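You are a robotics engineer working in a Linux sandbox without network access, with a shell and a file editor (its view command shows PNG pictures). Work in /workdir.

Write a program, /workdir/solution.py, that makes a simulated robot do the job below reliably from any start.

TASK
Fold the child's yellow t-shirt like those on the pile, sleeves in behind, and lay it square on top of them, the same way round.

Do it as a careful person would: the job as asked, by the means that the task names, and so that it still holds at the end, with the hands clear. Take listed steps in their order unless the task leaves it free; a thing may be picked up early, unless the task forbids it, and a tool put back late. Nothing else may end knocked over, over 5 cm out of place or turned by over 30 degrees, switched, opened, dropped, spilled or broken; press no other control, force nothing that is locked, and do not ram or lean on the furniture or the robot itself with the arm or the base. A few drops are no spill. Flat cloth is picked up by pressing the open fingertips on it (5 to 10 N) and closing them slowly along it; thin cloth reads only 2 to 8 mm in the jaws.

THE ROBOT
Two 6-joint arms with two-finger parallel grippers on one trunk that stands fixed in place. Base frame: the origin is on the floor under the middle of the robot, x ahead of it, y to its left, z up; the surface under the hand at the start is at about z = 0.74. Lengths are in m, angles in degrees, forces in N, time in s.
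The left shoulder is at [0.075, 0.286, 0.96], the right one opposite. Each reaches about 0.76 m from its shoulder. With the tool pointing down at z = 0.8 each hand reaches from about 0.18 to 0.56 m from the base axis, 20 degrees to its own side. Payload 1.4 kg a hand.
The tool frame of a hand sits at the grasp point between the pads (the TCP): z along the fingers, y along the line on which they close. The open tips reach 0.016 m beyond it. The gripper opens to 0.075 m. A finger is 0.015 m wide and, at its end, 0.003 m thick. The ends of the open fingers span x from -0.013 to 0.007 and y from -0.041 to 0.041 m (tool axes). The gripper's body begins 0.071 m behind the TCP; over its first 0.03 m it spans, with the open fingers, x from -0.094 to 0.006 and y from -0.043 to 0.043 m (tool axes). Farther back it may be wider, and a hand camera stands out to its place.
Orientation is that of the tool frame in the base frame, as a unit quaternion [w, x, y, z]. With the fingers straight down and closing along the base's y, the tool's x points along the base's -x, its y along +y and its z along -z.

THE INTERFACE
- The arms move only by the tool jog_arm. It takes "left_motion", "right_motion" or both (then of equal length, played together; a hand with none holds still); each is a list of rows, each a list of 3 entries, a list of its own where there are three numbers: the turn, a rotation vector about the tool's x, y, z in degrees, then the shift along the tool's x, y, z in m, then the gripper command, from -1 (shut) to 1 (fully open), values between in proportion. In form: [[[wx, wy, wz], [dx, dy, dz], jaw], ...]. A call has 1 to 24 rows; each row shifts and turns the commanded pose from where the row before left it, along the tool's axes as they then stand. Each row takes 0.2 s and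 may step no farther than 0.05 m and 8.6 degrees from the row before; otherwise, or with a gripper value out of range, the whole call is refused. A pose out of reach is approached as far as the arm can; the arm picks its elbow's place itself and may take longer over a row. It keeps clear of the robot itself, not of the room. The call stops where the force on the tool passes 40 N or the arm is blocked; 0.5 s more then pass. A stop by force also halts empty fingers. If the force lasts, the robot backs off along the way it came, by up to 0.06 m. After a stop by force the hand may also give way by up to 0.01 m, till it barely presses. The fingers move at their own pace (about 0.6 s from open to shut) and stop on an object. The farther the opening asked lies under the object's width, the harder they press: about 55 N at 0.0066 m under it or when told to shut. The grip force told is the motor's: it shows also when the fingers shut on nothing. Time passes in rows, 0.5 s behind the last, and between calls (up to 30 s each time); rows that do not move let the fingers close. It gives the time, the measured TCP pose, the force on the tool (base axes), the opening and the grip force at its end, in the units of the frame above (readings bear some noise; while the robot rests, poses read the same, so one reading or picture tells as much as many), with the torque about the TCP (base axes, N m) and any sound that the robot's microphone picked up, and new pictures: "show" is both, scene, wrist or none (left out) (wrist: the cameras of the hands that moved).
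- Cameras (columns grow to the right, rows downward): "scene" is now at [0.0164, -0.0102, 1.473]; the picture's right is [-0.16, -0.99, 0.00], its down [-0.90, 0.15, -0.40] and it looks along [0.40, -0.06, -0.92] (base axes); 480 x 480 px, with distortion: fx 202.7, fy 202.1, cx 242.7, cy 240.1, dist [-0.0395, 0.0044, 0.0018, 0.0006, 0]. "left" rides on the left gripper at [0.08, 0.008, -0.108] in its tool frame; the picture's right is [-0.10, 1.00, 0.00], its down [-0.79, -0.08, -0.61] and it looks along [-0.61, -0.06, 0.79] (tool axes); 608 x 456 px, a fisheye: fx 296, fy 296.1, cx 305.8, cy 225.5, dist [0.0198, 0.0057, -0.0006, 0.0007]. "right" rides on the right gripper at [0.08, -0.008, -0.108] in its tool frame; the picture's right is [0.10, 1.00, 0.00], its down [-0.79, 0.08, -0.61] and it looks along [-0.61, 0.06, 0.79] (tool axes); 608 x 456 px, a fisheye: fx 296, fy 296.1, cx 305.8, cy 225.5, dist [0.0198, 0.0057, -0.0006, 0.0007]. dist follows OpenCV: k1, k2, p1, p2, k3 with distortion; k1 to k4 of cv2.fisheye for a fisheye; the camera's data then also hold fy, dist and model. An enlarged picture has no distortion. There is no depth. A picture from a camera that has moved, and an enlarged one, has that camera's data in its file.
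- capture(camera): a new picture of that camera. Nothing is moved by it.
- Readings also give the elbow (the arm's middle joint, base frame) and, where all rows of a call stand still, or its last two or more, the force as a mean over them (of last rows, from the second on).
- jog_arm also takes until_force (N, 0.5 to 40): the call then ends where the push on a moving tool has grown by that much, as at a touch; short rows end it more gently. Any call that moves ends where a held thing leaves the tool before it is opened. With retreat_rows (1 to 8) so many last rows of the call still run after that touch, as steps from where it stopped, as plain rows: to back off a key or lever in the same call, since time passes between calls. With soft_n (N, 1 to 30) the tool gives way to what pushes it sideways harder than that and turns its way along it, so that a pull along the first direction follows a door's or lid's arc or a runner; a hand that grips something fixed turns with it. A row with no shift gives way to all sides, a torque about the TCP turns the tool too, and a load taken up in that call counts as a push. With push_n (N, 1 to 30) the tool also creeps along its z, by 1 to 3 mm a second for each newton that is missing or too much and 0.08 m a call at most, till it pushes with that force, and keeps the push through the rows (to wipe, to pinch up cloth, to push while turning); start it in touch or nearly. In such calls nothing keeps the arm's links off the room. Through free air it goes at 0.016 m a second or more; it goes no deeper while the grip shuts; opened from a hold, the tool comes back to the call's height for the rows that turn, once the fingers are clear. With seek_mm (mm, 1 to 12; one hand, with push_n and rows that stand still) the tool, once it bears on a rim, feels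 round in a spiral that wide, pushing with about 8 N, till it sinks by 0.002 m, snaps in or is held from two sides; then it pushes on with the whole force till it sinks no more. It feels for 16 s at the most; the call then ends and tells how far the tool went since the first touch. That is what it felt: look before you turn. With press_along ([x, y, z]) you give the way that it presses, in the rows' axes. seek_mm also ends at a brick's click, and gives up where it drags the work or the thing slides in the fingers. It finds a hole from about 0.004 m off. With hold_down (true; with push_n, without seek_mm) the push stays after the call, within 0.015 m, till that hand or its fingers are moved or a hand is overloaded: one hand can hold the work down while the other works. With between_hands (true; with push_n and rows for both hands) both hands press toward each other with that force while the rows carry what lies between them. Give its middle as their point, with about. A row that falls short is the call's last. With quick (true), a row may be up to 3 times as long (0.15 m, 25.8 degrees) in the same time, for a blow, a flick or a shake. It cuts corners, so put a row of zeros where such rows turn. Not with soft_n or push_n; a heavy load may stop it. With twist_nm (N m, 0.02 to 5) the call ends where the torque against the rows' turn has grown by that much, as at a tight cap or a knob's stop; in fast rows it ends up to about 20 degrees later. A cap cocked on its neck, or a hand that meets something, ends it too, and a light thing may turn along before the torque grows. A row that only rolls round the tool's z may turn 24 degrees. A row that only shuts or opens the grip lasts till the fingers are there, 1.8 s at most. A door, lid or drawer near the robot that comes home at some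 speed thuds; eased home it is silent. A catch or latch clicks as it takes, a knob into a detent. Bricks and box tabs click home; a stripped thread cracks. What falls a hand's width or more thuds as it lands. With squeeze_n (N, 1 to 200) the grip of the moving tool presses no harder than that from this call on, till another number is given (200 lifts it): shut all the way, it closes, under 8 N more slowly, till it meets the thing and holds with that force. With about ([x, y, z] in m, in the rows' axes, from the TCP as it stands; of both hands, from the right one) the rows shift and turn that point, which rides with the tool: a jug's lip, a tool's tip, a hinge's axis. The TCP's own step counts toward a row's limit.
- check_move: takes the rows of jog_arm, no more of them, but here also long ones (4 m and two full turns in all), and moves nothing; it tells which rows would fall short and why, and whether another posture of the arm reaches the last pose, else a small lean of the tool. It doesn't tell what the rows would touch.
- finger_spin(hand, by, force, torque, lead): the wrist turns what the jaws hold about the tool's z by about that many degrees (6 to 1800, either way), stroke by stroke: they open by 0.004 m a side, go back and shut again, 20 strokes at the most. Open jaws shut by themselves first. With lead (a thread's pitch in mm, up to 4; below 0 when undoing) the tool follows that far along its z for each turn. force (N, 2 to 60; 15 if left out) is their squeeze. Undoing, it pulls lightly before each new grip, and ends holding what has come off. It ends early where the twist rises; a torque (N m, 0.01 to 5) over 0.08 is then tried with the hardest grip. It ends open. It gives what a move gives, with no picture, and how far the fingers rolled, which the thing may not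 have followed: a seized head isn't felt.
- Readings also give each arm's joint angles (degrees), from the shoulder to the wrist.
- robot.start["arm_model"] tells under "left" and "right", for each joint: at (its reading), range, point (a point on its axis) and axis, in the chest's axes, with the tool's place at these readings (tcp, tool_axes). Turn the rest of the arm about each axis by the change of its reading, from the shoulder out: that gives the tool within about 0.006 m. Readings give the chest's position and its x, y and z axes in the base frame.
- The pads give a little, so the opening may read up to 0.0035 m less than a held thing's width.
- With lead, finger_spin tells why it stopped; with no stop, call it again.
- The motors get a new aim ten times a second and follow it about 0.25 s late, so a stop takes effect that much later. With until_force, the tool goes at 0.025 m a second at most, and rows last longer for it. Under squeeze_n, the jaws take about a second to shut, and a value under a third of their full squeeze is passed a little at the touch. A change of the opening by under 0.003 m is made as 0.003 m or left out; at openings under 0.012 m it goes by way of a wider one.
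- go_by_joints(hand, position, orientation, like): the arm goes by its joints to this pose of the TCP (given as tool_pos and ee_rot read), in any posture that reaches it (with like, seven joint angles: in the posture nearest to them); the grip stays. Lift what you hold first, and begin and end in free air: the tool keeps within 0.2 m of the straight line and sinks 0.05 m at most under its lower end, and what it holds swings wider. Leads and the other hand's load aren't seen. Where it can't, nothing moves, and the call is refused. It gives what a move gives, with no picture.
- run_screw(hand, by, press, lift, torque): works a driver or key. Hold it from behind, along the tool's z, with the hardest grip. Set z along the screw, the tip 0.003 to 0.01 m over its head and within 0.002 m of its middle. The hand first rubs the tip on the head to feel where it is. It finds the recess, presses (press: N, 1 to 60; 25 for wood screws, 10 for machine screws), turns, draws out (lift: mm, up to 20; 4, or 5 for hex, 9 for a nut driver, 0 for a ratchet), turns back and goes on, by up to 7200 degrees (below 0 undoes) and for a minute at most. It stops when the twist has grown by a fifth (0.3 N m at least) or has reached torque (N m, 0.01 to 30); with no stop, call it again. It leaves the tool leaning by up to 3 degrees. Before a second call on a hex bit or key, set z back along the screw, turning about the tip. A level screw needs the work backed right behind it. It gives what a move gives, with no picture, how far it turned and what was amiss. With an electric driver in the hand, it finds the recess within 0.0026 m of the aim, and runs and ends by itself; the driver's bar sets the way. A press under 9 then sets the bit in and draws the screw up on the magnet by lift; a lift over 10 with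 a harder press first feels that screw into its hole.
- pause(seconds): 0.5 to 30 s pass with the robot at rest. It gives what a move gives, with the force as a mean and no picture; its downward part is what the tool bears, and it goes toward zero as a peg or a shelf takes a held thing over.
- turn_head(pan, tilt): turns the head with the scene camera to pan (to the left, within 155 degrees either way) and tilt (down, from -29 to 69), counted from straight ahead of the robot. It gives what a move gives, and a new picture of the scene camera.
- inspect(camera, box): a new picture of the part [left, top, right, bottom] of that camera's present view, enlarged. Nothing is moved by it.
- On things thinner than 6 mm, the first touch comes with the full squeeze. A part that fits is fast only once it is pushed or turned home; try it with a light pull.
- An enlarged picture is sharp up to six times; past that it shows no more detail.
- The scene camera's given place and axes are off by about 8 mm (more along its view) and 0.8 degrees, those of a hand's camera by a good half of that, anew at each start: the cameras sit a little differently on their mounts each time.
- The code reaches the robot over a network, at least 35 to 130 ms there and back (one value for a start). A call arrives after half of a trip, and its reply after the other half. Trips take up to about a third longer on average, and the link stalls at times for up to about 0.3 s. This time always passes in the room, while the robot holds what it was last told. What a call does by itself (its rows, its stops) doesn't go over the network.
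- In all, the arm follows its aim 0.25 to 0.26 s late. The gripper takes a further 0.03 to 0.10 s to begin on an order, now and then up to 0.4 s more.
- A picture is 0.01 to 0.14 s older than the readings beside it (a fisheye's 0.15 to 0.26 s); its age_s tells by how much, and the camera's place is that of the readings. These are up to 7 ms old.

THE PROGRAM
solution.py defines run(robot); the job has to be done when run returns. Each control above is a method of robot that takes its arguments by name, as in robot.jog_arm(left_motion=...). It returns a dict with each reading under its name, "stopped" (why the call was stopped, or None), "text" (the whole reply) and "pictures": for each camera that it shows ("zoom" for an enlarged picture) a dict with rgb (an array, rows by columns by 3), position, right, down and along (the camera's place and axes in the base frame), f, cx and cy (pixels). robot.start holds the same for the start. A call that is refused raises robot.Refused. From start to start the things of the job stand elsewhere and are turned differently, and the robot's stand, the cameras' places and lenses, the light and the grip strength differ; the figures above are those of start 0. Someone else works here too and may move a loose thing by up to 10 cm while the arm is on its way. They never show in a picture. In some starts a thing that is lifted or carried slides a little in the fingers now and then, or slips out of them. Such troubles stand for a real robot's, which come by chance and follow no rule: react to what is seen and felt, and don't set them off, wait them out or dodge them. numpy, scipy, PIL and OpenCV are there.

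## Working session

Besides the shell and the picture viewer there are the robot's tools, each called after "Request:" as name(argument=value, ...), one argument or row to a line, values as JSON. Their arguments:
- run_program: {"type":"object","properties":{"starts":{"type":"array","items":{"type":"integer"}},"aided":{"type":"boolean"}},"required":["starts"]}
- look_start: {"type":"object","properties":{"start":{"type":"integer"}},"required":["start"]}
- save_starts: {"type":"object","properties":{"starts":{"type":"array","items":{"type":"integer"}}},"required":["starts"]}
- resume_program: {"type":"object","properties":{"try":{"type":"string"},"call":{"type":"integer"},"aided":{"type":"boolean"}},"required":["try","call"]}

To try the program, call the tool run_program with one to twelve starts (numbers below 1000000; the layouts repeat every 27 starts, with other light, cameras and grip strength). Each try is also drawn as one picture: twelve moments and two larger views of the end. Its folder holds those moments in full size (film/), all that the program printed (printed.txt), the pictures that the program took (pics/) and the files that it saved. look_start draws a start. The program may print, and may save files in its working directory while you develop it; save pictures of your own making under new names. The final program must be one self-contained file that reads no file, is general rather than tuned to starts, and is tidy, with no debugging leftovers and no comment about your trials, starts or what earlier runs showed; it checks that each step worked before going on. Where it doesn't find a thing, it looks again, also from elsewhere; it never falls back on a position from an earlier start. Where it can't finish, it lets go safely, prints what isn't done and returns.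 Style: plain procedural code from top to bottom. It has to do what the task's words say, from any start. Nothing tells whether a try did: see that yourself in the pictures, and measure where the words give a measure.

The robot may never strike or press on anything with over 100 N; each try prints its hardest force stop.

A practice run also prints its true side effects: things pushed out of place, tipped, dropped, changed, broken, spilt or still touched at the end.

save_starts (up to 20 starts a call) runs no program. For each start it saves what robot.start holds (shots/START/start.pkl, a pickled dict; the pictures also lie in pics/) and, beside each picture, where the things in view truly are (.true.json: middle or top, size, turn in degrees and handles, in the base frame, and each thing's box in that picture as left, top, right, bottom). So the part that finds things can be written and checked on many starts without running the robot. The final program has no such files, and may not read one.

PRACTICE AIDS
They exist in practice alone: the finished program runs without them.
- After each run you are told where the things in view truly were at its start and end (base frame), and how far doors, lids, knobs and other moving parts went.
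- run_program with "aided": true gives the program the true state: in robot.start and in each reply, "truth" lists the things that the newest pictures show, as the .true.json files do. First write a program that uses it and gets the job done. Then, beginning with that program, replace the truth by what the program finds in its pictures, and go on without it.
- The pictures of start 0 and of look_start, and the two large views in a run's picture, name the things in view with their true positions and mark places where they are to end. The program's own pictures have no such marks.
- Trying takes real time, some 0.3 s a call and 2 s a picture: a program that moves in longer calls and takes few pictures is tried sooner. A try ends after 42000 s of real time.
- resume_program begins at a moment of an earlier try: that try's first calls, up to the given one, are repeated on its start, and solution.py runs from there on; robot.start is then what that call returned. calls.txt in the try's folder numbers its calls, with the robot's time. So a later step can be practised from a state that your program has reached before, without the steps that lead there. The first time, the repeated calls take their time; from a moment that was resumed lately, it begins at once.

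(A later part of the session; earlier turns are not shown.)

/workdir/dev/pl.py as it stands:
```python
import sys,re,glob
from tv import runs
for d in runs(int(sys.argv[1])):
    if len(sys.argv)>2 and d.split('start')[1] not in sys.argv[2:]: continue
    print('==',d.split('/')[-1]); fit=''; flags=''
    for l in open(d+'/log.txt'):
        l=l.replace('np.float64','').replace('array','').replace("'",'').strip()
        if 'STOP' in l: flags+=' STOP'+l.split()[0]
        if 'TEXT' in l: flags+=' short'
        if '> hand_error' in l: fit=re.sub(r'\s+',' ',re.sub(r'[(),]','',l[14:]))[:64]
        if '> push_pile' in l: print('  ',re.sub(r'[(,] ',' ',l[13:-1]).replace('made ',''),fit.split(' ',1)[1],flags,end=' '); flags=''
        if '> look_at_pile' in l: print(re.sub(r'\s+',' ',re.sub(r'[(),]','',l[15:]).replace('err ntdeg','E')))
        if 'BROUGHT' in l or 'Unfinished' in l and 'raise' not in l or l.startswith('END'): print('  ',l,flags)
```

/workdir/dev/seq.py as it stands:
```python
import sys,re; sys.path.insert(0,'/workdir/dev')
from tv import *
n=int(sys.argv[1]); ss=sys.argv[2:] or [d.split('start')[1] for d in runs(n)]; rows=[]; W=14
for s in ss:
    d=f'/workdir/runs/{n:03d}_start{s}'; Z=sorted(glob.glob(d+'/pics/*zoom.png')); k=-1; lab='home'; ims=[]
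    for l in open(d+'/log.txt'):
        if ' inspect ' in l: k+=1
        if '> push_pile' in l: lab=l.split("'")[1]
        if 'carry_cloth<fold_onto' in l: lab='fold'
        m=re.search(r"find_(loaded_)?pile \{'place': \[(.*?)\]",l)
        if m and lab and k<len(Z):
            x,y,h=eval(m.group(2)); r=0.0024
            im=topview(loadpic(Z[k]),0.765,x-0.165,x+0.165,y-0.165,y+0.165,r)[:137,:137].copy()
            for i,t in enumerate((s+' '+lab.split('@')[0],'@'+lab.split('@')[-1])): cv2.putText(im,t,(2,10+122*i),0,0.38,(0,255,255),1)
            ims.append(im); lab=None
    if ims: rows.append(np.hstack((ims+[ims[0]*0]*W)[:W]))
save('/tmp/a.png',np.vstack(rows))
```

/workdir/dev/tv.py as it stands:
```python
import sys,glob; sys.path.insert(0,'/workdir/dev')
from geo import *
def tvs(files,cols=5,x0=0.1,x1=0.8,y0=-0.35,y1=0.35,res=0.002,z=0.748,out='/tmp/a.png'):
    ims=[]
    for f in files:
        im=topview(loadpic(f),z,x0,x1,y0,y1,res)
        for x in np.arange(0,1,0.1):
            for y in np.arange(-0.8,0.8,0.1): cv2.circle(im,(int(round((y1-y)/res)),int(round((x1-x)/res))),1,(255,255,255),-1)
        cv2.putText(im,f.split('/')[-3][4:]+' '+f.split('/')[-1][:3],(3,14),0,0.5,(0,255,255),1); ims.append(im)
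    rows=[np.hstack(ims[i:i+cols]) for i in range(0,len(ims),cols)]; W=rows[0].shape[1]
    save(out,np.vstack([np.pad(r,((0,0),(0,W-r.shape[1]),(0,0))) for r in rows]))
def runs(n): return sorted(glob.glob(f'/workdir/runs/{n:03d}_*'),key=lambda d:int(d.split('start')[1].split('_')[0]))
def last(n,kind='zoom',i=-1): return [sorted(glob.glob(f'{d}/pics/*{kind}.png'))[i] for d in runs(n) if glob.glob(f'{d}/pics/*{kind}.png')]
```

```bash
cd /workdir && python3 dev/pl.py 33 | cut -c1-190; tail -25 runs/033_start550/log.txt | cut -c1-260
```

```text
== 033_start540
   rFw(-15,0)@90/2/21.2+0 ok [ 18. -28. -2.] [-2. -0.6 2.9] [1. 0.63]  [ 0.454 -0.314 -23.506] E [18. 3.] -0.4
   rFw(-15,0)@90/-7/18.8-7 ok [ 16. -16. -3.] [-2.8 -2.5 3.3] [0.97 0.54]  STOP#44 [ 0.386 -0.161 67.808] E [-2. -4.] -6.4
   rFw(4,-0)@0/-5/3.2-7 ok [ 22. -14. -1.] [-1.7 -2.6 3.5] [1. 0.75]  STOP#57 [ 0.386 -0.133 80.943] E [-4. 9.] 1.1
   rFw(4,-0)@180/-5/1.2-5 ok [25. 2. -3.] [ 4.5 -1.4 4.3] [1. 0.68]  STOP#68 [ 0.384 -0.141 81.716] E [-4. -1.] -3.2
   <run_path>.Unfinished: a move ended short (stopped in row 23 (left hand): the arm was blocked (arm near the other arm); the commanded pose is now the measured one)  STOP#75 short
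   END 138.3 1350  STOP#75 short
== 033_start542
   hindered rFw(4,-0)@90/6/10.6+0 ok [18. 28. 0.] [ 4.5 2.3 -0.6] [0.98 0.83]  short short STOP#33 STOP#35 [ 0.444 -0.462 25.063] E [-99. -46.] 43.1
   rFw(-15,0)@90/1/14.4+0 ok [13. 25. -3.] [4.2 2.2 0. ] [0.99 0.53]  STOP#43 [ 0.395 -0.327 13.716] E [-0. 0.] -0.6
   rFw(4,-0)@90/-7/8.9+0 ok [13. 20. 3.] [ 1.5 3.8 -0.9] [1. 0.83]  [ 0.335 -0.262 61.744] E [5. 8.] 1.4
   rFw(4,-0)@0/-3/7.4-2 ok [15. 18. -2.] [ 1. 2.5 -0.9] [0.98 0.78]  STOP#68 [ 0.357 -0.202 78.522] E [-9. 1.] 0.8
   rFw(4,-0)@0/-2/4.2+2 ok [11. 10. -4.] [ 1.3 2.1 -0.2] [0.99 0.75]  STOP#80 [ 0.364 -0.163 85.126] E [-2. -0.] -0.2
   <run_path>.Unfinished: a move ended short (stopped in row 2 (right hand): the arm was blocked (forearm on the other arm); the commanded pose is now the measured one)  short short short ST
   END 191.4 1903  short short short STOP#105 short
== 033_start547
   rFw(4,-0)@90/5/8.9+0 ok [ 1. 10. 7.] [ 4.3 -1.1 2.1] [1. 0.81]  short STOP#30 [ 0.396 -0.374 -32.688] E [3. 4.] -2.2
   rFw(4,-0)@90/-7/18.8-1 ok [ 2. 16. 6.] [1.1 3. 0.8] [0.98 0.65]  STOP#42 [ 0.355 -0.206 64.795] E [ 2. -5.] 2.7
   rFw(4,-0)@0/-5/6.0-2 ok [-2. 8. 7.] [0.9 2.3 1.5] [0.99 0.76]  STOP#55 [ 0.366 -0.152 90.78 ] E [-4. 2.] 3.6
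   <run_path>.Unfinished: a move ended short (no way there)  short short short short
   END 155.8 1786  short short short short
== 033_start550
   rFw(4,-0)@270/-7/4.2+0 ok [ 8. -14. -1.] [2.8 0.8 1.3] [0.98 0.98]  short STOP#30 [ 0.54 -0.361 -7.769] E [-12. -1.] -7.3
   rF(4,-38)@90/-7/8.9+5 ok [-3. -4. -1.] [-1.2 -1.1 2.3] [1. 0.55]  [ 0.52 -0.278 49.596] E [-3. -1.] 12.6
   rFw(-15,0)@90/4/8.9+6 ok [ -4. -10. 2.] [ 1.8 -0.6 2. ] [0.99 0.47]  STOP#53 [ 0.469 -0.198 20.928] E [ 8. -6.] -3.1
   rFw(4,-0)@270/-6/0.9+3 ok [ 8. -4. 1.] [0.6 1.4 1.5] [0.99 0.94]  STOP#65 [ 0.472 -0.199 22.606] E [-8. 2.] -2.4
   rFw(4,-0)@270/-5/0.7+6 ok [ 8. -4. -0.] [0.6 1. 1.7] [0.98 0.97]  STOP#76 [ 0.473 -0.199 23.547] E [-6. 1.] -1.6
   rFw(-15,0)@90/-7/7.4+8 ok [-5. -5. -2.] [ 0.2 -0.1 1.1] [1. 0.53]  STOP#87 [ 0.416 -0.148 63.877] E [6. 6.] 3.3
   rFw(-15,0)@90/-7/3.6+6 ok [-2. -9. -1.] [1. 0.7 1.4] [1. 0.41]  STOP#99 [ 0.372 -0.133 83.21 ] E [10. -2.] 1.0
   <run_path>.Unfinished: a move ended short (no way there)  short short short short
   END 198.2 1511  short short short short
== 033_start551
   rFw(-15,0)@90/3/21.2+0 ok [19. 12. -0.] [ 0.9 -2.4 1.4] [0.97 0.75]  STOP#29 [ 0.442 -0.351 -27.544] E [ 6. -2.] -1.4
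   rFw(-15,0)@90/-7/19.9-2 ok [12. 11. -5.] [ 0.2 -1.3 0.7] [0.96 0.59]  STOP#43 [ 0.365 -0.196 71.9 ] E [6. 6.] -3.0
   rFw(4,-0)@0/-4/6.7-5 ok [18. 7. -1.] [ 0.7 -0.6 0.8] [0.98 0.7 ]  [ 0.376 -0.134 94.391] E [-4. -0.] 5.2
   rFw(4,-0)@0/5/1.2-3 ok [17. 7. 1.] [ 0.7 -0.5 0.1] [0.98 0.6 ]  [ 0.375 -0.123 90.453] E [-1. 0.] 0.5
   <run_path>.Unfinished: a move ended short (no way there)  short short short short
   END 143.1 1416  short short short short
== 033_start552
   rFw(4,-0)@90/0/17.6+0 ok [-9. -1. -2.] [1.3 5.4 0.6] [0.99 0.82]  STOP#30 [ 0.342 -0.36 -12.478] E [-5. 2.] 1.6
   rFw(4,-0)@90/-7/11.5+2 ok [-14. -1. -3.] [-1.5 4.6 1.1] [1. 0.73]  STOP#43 [ 0.311 -0.264 50.958] E [-7. 5.] 3.8
   rF(4,38)@0/-5/4.2+5 ok [-13. -6. 4.] [-0.3 2.9 2.7] [0.98 0.95]  [ 0.331 -0.22 75.725] E [7. 6.] 10.5
   rFw(4,-0)@0/-1/7.4+2 ok [-13. -7. -5.] [-1.7 5.2 0.5] [0.98 0.62]  STOP#66 [ 0.348 -0.15 83.019] E [-2. -2.] 3.1
   <run_path>.Unfinished: a move ended short (no way there)  short short short short
   END 140.2 1401  short short short short
== 033_start557
   rF(4,-38)@90/-2/6.0+0 ok [-17. 1. 5.] [ 2.9 0.3 -0.2] [0.98 0.66]  short STOP#29 [ 0.502 -0.442 17.632] E [ 4. -1.] 0.9
   rFw(-15,0)@90/0/21.2-2 ok [-12. 9. 8.] [ 1. -0.3 -1.2] [0.99 0.53]  STOP#40 [ 0.437 -0.244 18.772] E [-3. 2.] 1.1
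   rFw(4,-0)@90/-6/15.4-0 ok [-12. 4. 9.] [ 0.9 0.3 -1.1] [0.99 0.53]  [ 0.319 -0.159 89.899] E [2. 4.] 3.7
   rFw(4,-0)@0/3/2.3-1 ok [-11. 8. 11.] [ 0.8 0.3 -2.6] [1. 0.59]  STOP#67 [ 0.325 -0.145 85.656] E [-8. -5.] 0.6
   <run_path>.Unfinished: a move ended short (no way there)  short short short short
   END 143.3 1461  short short short short
== 033_start558
   rF(-15,-36)@90/-5/16.5+0 ok [22. -9. 13.] [ 0.7 -9.1 8.5] [0.83 0.71]  short STOP#29 [ 0.52 -0.417 52.859] E [-9. 30.] 8.0
   rF(-15,-19)@90/7/4.2+4 ok [ 44. -22. 2.] [ 3.2 -2.1 4.8] [1. 0.78]  STOP#42 [ 0.493 -0.372 22.029] E [11. -8.] -8.3
   rFw(-15,0)@90/-3/16.5-1 ok [37. -9. 1.] [-0.3 -0.6 3.5] [1. 0.58]  STOP#53 [ 0.381 -0.249 62.247] E [5. 3.] 2.1
   rFw(4,-0)@0/-3/9.7-3 ok [ 35. -11. 3.] [ 1.9 -0.5 3. ] [0.98 0.77]  [ 0.404 -0.163 88.715] E [-7. 4.] 3.6
   <run_path>.Unfinished: the fingers get no hold of the cloth  short
   END 189.9 2068  short
== 033_start559
   rF(4,-38)@90/-2/5.4+0 ok [12. 9. 1.] [-0.9 0.9 3.9] [0.98 0.74]  STOP#30 [ 0.526 -0.309 30.936] E [-2. -3.] -1.8
   rFw(-15,0)@90/0/11.5+1 ok [ 7. 12. 3.] [-1. 1.1 4.4] [1. 0.44]  STOP#41 [ 0.469 -0.215 32.606] E [-6. 0.] 1.7
   rFw(-15,0)@90/-6/11.5+3 ok [5. 9. 3.] [-1.3 1. 4.2] [1. 0.48]  STOP#53 [ 0.369 -0.172 90.873] E [ 4. 15.] 6.3
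   rFw(4,-0)@0/3/2.7+1 ok [8. 9. 5.] [-0.3 -0.7 4.2] [1. 0.66]  [ 0.374 -0.149 84.788] E [-3. -4.] -0.2
   <run_path>.Unfinished: a move ended short (no way there)  short short short short
   END 134.1 1243  short short short short
== 033_start561
   rFw(4,-0)@90/-7/7.4+0 ok [ 5. -6. -2.] [-0.7 1.1 0.6] [1. 0.65]  STOP#30 [ 0.304 -0.334 49.248] E [-5. -4.] 4.1
   rF(-15,36)@0/-5/6.0+2 ok [ 2. -14. 3.] [1.8 0.1 0.8] [0.99 0.94]  [ 0.32 -0.263 79.637] E [14. 20.] 10.4
   rFw(4,-0)@0/2/7.4-3 ok [ 2. -13. -5.] [1.2 1.8 0.2] [1. 0.71]  STOP#53 [ 0.329 -0.192 75.763] E [-4. 9.] 4.3
   rFw(4,-0)@0/1/1.9-2 ok [ 0. -16. -6.] [-0.1 2.6 0.3] [0.99 0.65]  STOP#65 [ 0.33 -0.172 78.155] E [1. 4.] 3.4
   rFw(4,-0)@180/-5/5.4-2 ok [ -2. -30. -4.] [0.3 2.5 0. ] [0.99 0.87]  STOP#76 [ 0.319 -0.227 91.148] E [ 0. -10.] -7.9
   rFw(4,-0)@180/5/5.4-2 ok [ -7. -28. -1.] [ 2. 1.3 -0.4] [0.98 1. ]  STOP#87 [ 0.316 -0.269 80.919] E [-12. 1.] 10.6
   rF(-15,36)@0/5/5.4+3 ok [ 2. -15. 0.] [-0.8 2.4 -0.2] [0.9 0.72]  [ 0.386 -0.196 70.899] E [ 45. -34.] 10.8
   rFw(4,-0)@90/-5/2.7+3 ok [ 3. -19. -0.] [0.2 2.8 0.3] [0.98 0.69]  [ 0.346 -0.192 81.426] E [13. 5.] 0.4
   rFw(4,-0)@0/-2/3.2-3 ok [ 0. -16. -5.] [-0.3 2.3 0.3] [0.98 0.77]  STOP#120 [ 0.352 -0.155 90.398] E [ 6. -2.] 5.5
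   rFw(4,-0)@180/5/1.2-5 ok [ -5. -28. -3.] [ 1.2 1.1 -0.1] [0.99 1.04]  STOP#131 [ 0.351 -0.157 89.319] E [-10. -1.] 3.7
   rFw(4,-0)@180/5/0.9-1 ok [ -5. -28. -5.] [2. 1.7 0.3] [0.99 1.11]  STOP#142 [ 0.351 -0.16 87.46 ] E [-7. -1.] 1.8
   rFw(4,-0)@180/5/0.5+2 ok [ -5. -26. -3.] [ 0.6 0.8 -0.3] [0.98 1.07]  STOP#153 [ 0.35 -0.163 84.384] E [-2. -0.] -1.2
   <run_path>.Unfinished: a move ended short (stopped in row 1 (left hand): the arm was blocked (hand on the other arm); the commanded pose is now the measured one)  short STOP#162 short
   END 283.3 1720  short STOP#162 short
== 033_start563
   rFw(4,-0)@270/-3/7.4+0 ok [ -2. -22. -8.] [-0.7 6.7 -0.9] [0.99 0.96]  STOP#30 [ 0.378 -0.318 25.818] E [-11. 5.] -0.4
   rFw(4,-0)@90/-7/6.0+5 ok [-8. 11. -7.] [ 2.6 6.2 -0.1] [0.99 0.69]  STOP#42 [ 0.336 -0.269 59.799] E [ 4. -2.] 3.9
   rFw(4,-0)@0/-5/8.1+3 ok [ -4. 17. -10.] [ 2.5 4.4 -0.3] [0.97 0.74]  STOP#53 [ 0.343 -0.198 91.172] E [-6. 15.] 1.2
   rFw(4,-0)@180/4/2.3+5 ok [ -4. -30. -4.] [ 1.2 4.4 -0.8] [0.99 1.08]  STOP#65 [ 0.341 -0.216 89.894] E [-4. -1.] 4.7
   rFw(4,-0)@180/5/1.5+7 ok [ -8. -25. -2.] [ 0.5 3.4 -1.1] [0.98 0.98]  [ 0.34 -0.234 87.817] E [3. 0.] 3.6
   rFw(4,-0)@0/5/1.5+6 ok [ -2. 10. -11.] [ 3.3 6.2 -0.8] [0.99 0.62]  STOP#87 [ 0.344 -0.209 79.051] E [11. -0.] -3.1
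   rFw(4,-0)@0/-4/1.9+2 ok [-7. 8. -9.] [ 1.9 5.3 -0.7] [0.99 0.76]  STOP#98 [ 0.339 -0.183 87.603] E [6. 8.] 2.6
   rFw(4,-0)@180/-5/4.2-1 ok [ 5. -35. -5.] [ 0.3 5.3 -0.9] [0.98 0.88]  STOP#109 [ 0.339 -0.215 97.752] E [-10. -2.] -5.4
   rFw(4,-0)@180/5/6.0+3 ok [ -8. -27. -2.] [ 0.8 3.2 -1.1] [0.99 1.21]  STOP#120 [ 0.341 -0.267 82.99 ] E [-9. 3.] 7.5
   rFw(4,-0)@0/2/4.7+7 ok [ -1. 13. -10.] [ 3.9 5.8 -1.2] [0.99 0.64]  STOP#131 [ 0.35 -0.213 75.998] E [7. 1.] 0.6
   rFw(4,-0)@0/-5/2.3+4 ok [-6. 9. -9.] [ 1.6 5.8 -0.8] [0.99 0.69]  STOP#142 [ 0.347 -0.185 87.52 ] E [5. 8.] 3.1
   rFw(4,-0)@180/5/0.7+2 ok [ -7. -27. -2.] [-0.1 3.1 -0.9] [0.99 0.9 ]  STOP#153 [ 0.347 -0.187 86.791] E [-4. 1.] 1.9
   <run_path>.Unfinished: a move ended short (no way there)  short short short short
   END 291.7 1880  short short short short
== 033_start564
   rFw(4,-0)@90/-2/21.2+0 ok [ -2. -10. -9.] [-2.5 1.9 0.5] [0.98 0.7 ]  STOP#30 [ 0.436 -0.243 8.428] E [-4. -6.] 1.9
   rFw(4,-0)@90/-6/16.5+2 ok [-2. -7. -8.] [-2.1 -0.4 0.7] [1. 0.64]  [ 0.32 -0.118 88.535] E [ 11. -13.] 8.7
   rFw(4,-0)@180/4/2.3-3 ok [ -5. 2. -13.] [2.5 0.8 1.3] [1. 0.53]  STOP#57 [ 0.314 -0.147 79.918] E [ 7. -4.] -2.3
   rFw(4,-0)@0/0/1.9-6 ok [-3. -9. -9.] [-1.4 -0.9 0.2] [1. 0.66]  STOP#69 [ 0.315 -0.133 80.68 ] E [-5. 1.] 0.8
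   <run_path>.Unfinished: a move ended short (no way there)  short short short short
   END 143.4 1435  short short short short
#109 jog_arm reach_over<fold_onto_pile t=198.2 real=1509
     l p=[ 0.407 -0.125  0.912] e=[-28. 109.  29.] rot=[ 8. 19. 28.] F=[0.8, 3.9, 1.6] w=50.1
     r p=[ 0.281 -0.249  0.906] e=[  2. -14.  21.] rot=[ -8.   5. -20.] F=[0.9, -5.4, -0.2] w=50.3
     TEXT left hand out of reach, approached as far as the arm can: row 1 (row 1: the arm would meet the other arm; short by 0.014 m and 5.0 degrees)
FAIL st recent call last):
  File "solution.py", line 881, in run
    try: job(robot)
         ~~~^^^^^^^
  File "solution.py", line 827, in run
    fold_onto_pile(robot, pile)
    ~~~~~~~~~~~~~~^^^^^^^^^^^^^
  File "solution.py", line 587, in fold_onto_pile
    reach_over(robot, {hand: tips_at(hand, at(end - SIDE[hand] * 0.08 * across, PILE_TOP + 0.09), aim(*ending[hand]), 0.05)
    ~~~~~~~~~~^^^^^^^^^^^^^^^^^^^^^^^^^^^^^^^^^^^^^^^^^^^^^^^^^^^^^^^^^^^^^^^^^^^^^^^^^^^^^^^^^^^^^^^^^^^^^^^^^^^^^^^^^^^^^
                       for hand in HANDS})
                       ^^^^^^^^^^^^^^^^^^^
  File "solution.py", line 224, in reach_over
    move(robot, halfway, above, step=0.049)
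    ~~~~^^^^^^^^^^^^^^^^^^^^^^^^^^^^^^^^^^^
  File "solution.py", line 211, in move
    raise Unfinished(f"a move ended short ({now['stopped'] or 'no way there'})")
<run_path>.Unfinished: a move ended short (no way there)

#110 inspect look t=None real=1511
END 198.2 1511
```

```bash
cd /workdir && python3 dev/seq.py 33; cat dev/tv.py; cat dev/ik.py | head -80; cat dev/dry2.py | head -120
```

```text
import sys,glob; sys.path.insert(0,'/workdir/dev')
from geo import *
def tvs(files,cols=5,x0=0.1,x1=0.8,y0=-0.35,y1=0.35,res=0.002,z=0.748,out='/tmp/a.png'):
    ims=[]
    for f in files:
        im=topview(loadpic(f),z,x0,x1,y0,y1,res)
        for x in np.arange(0,1,0.1):
            for y in np.arange(-0.8,0.8,0.1): cv2.circle(im,(int(round((y1-y)/res)),int(round((x1-x)/res))),1,(255,255,255),-1)
        cv2.putText(im,f.split('/')[-3][4:]+' '+f.split('/')[-1][:3],(3,14),0,0.5,(0,255,255),1); ims.append(im)
    rows=[np.hstack(ims[i:i+cols]) for i in range(0,len(ims),cols)]; W=rows[0].shape[1]
    save(out,np.vstack([np.pad(r,((0,0),(0,W-r.shape[1]),(0,0))) for r in rows]))
def runs(n): return sorted(glob.glob(f'/workdir/runs/{n:03d}_*'),key=lambda d:int(d.split('start')[1].split('_')[0]))
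def last(n,kind='zoom',i=-1): return [sorted(glob.glob(f'{d}/pics/*{kind}.png'))[i] for d in runs(n) if glob.glob(f'{d}/pics/*{kind}.png')]
import numpy as np
def ik(h,p,R):
    s=1 if h=='left' else -1
    W=np.asarray(p)+R@np.array([-0.044,0,-0.1663])-np.array([0.06,0.3*s,0.96])
    hd=np.arctan2(W[1],W[0]); er=np.array([np.cos(hd),np.sin(hd),0]); et=np.array([-er[1],er[0],0])
    z=R[:,2]; side=np.arcsin(np.clip(z@et,-1,1)); t=np.arctan2(z@er,-z[2])
    r=W@er-0.02-0.074*np.sin(t); zz=W[2]+0.074*np.cos(t)
    d=np.hypot(r,zz); a,b=0.264,0.25224
    c=np.clip((a*a+d*d-b*b)/(2*a*d),-1,1); e=np.clip((a*a+b*b-d*d)/(2*a*b),-1,1)
    q2=np.arctan2(r,zz)-np.arccos(c)
    q4=np.pi-np.arccos(e)+np.arctan2(0.06,0.245)
    q5=np.pi-t-q2-q4
    x0=-(np.cos(t)*er+np.sin(t)*np.array([0,0,1])); y0=np.cross(z,x0)
    roll=np.arctan2(R[:,0]@y0,R[:,0]@x0)
    return np.degrees([-s*hd,q2,q4,q5,np.pi/2+s*side,-s*roll]),d
# dry run of dev/main.py with ideal perception; optional probe output
import sys,pickle,json,os,traceback,numpy as np
sys.path.insert(0,'/workdir/dev')
from scipy.spatial.transform import Rotation as Rot
from geo import truthof,trueframe
from ik import ik
import main as M
np.set_printoptions(precision=3,suppress=True,linewidth=170)
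def homeof(n):
    for k in range(n%27,330,27):
        if os.path.exists(f'/workdir/shots/{k}'):
            t=truthof(k).get('folded teal t-shirt')
            if t: return np.array(t['centre'][:2]),t['yaw']+90
    return {0:(np.array([0.41,-0.52]),10),26:(np.array([0.55,-0.45]),0)}.get(n,(np.array([0.45,-0.55]),0))
CALLS=[]; RNG=np.random.default_rng(len(sys.argv))
class Fake:
    class Refused(Exception): pass
    def __init__(s,n):
        s.start=pickle.load(open(f'/workdir/shots/{n}/start.pkl','rb')); s.r=dict(s.start,text=''); s.n=0; s.num=n; s.bad=[]
    def jog_arm(s,**k):
        r=dict(s.r); s.n+=1; rows=[]
        f=sys._getframe(1); names=[]
        while f: names.append(f.f_code.co_name); f=f.f_back
        tag='/'.join([a for a in names if a not in('jog','try_move','move','carry_cloth','<module>','run','dry')][:2])
        n=len(k.get('left_motion') or k['right_motion']); assert 1<=n<=24
        for i in range(n):
            for h in ['left','right']:
                if h+'_motion' not in k: continue
                q=r[h+'_ee_rot']; R=Rot.from_quat([q[1],q[2],q[3],q[0]]); p=np.array(r[h+'_tool_pos'])
                w,d,j=k[h+'_motion'][i]
                assert np.linalg.norm(w)<8.6 and np.linalg.norm(d)<0.05 and -1<=j<=1,(w,d,j)
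                p=p+R.apply(d); R=R*Rot.from_rotvec(w,degrees=True)
                a,dd=ik(h,p,R.as_matrix())
                if dd>0.5155 or abs(a[3])>88 or abs(a[5])>118 or a[2]>175 or not 2<a[4]<178: s.bad.append(f'{s.n} {tag} {h} {p.round(3)} {a.round(0)} {dd:.3f}')
                q=R.as_quat(); r[h+'_ee_rot']=[q[3],*q[:3]]; r[h+'_tool_pos']=p.tolist(); r[h+'_grip_width']=max(0.0035,(j+1)*0.0375)
            if i%4==3 or i==n-1: rows.append([np.round(r[h+x],4).tolist() for h in('left','right') for x in('_tool_pos','_ee_rot')])
        CALLS.append((s.num,tag,rows))
        r['time_s']+=n*0.2+0.6; s.r=r; return r
    def turn_head(s,**k): return s.r
    def pause(s,**k): return s.r
push=M.push_pile
def dry(n,verbose=False):
    f=Fake(n); c,u,v=trueframe(truthof(n)['yellow t-shirt']); mid,hd=homeof(n); P={'place':np.r_[mid,hd],'length':0.229,'width':0.189}; ops=[]
    hem=np.array([max(M.T['lane'],c[0]+0.075),0.035]); a,b=M.axes(M.LANE); d=M.GRID-hem
    pts=hem+np.stack(np.mgrid[0:0.43:0.004,-0.095:0.096:0.005],-1).reshape(-1,2)@np.array([a,b])
    strip=(d@a>0)&(d@a<0.43)&(abs(d@b)<0.095); table=(M.GRID[...,0]>c[0]-0.03)&(M.GRID[...,1]>mid[1]-0.2); st=[]
    M.look=lambda *a:None; M.find_table=lambda _:M.distances(table)
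    def search(robot,finder,name,*near):
        if finder is M.find_shirt: return {'hem':c,'heading':M.bearing(u)}
        if finder is M.find_strip: return {'hem':hem,'heading':M.LANE,'length':0.43,'widths':np.full(9,0.19),'points':pts,'edges':M.distances(strip)}
        if finder is M.find_loaded_pile: st.append(1)
        return dict(P,place=P['place'].copy())
    def pp(robot,size,pile,way,face,offset,length,likely):
        push(robot,size,pile,way,face,offset,length,likely); P['place']=np.array(M.slid(P['place'],face,offset,length)); ops.append(f"{way[1][0]}{P['place'].round(2)}"); return "made"
    M.search=search; M.push_pile=pp; M.hand_error=lambda *a:(RNG.uniform(-1,1,2)*0.02*('-e' in sys.argv),Rot.from_rotvec(RNG.uniform(-1,1,3)*0.06*('-e' in sys.argv)).as_matrix())
    try: M.run(f); e=''
    except M.Unfinished as x: e='UNFINISHED '+str(x)
    print(n,mid.round(2),round(hd),'t',round(f.r['time_s']),'bad',len(f.bad),e,' '.join(ops) if verbose else len(ops))
    seen=set()
    for b in f.bad:
        k=b.split()[0]
        if k not in seen: seen.add(k); print('     ',b)
if __name__=='__main__':
    args=[a for a in sys.argv[1:] if a[0]!='-']
    for n in map(int,args) if args else range(27): dry(n,'-v' in sys.argv)
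    if '-p' in sys.argv:
        CALLS=[c for c in CALLS if '-s' not in sys.argv or any(a in c[1] for a in('take','sleeves'))]
        open('/workdir/solution.py','w').write(open('/workdir/dev/lib0.py').read()+f"\nCALLS={CALLS}\n"+'''
def run(robot):
    init(robot); bad=0
    def P(p,q): return (p,Rot.from_quat([q[1],q[2],q[3],q[0]]).as_matrix())
    for i,(n,tag,rows) in enumerate(CALLS):
        if i and CALLS[i-1][0]==n: rows=CALLS[i-1][2][-1:]+rows
        r0=rows[0]; rows=[[[0.3,0.45,1.0],[0,0,1,0],[0.3,-0.3,1.0],[0,0,1,0]],[[0.3,0.45,1.0],[0,0,1,0],r0[2],r0[3]]]+rows
        ks=[dict(left=P(r[0],r[1]),right=P(r[2],r[3])) for r in rows]
        try: t=check(robot,*ks)['text']
        except Exception as e: t='short ERR '+str(e)
        if 'short' in t: bad+=1; note(n,i,tag,len(ks),t[:330],'\\n     ',[(r[0],r[2]) for r in rows])
    note('bad',bad,'of',len(CALLS))
''')
```

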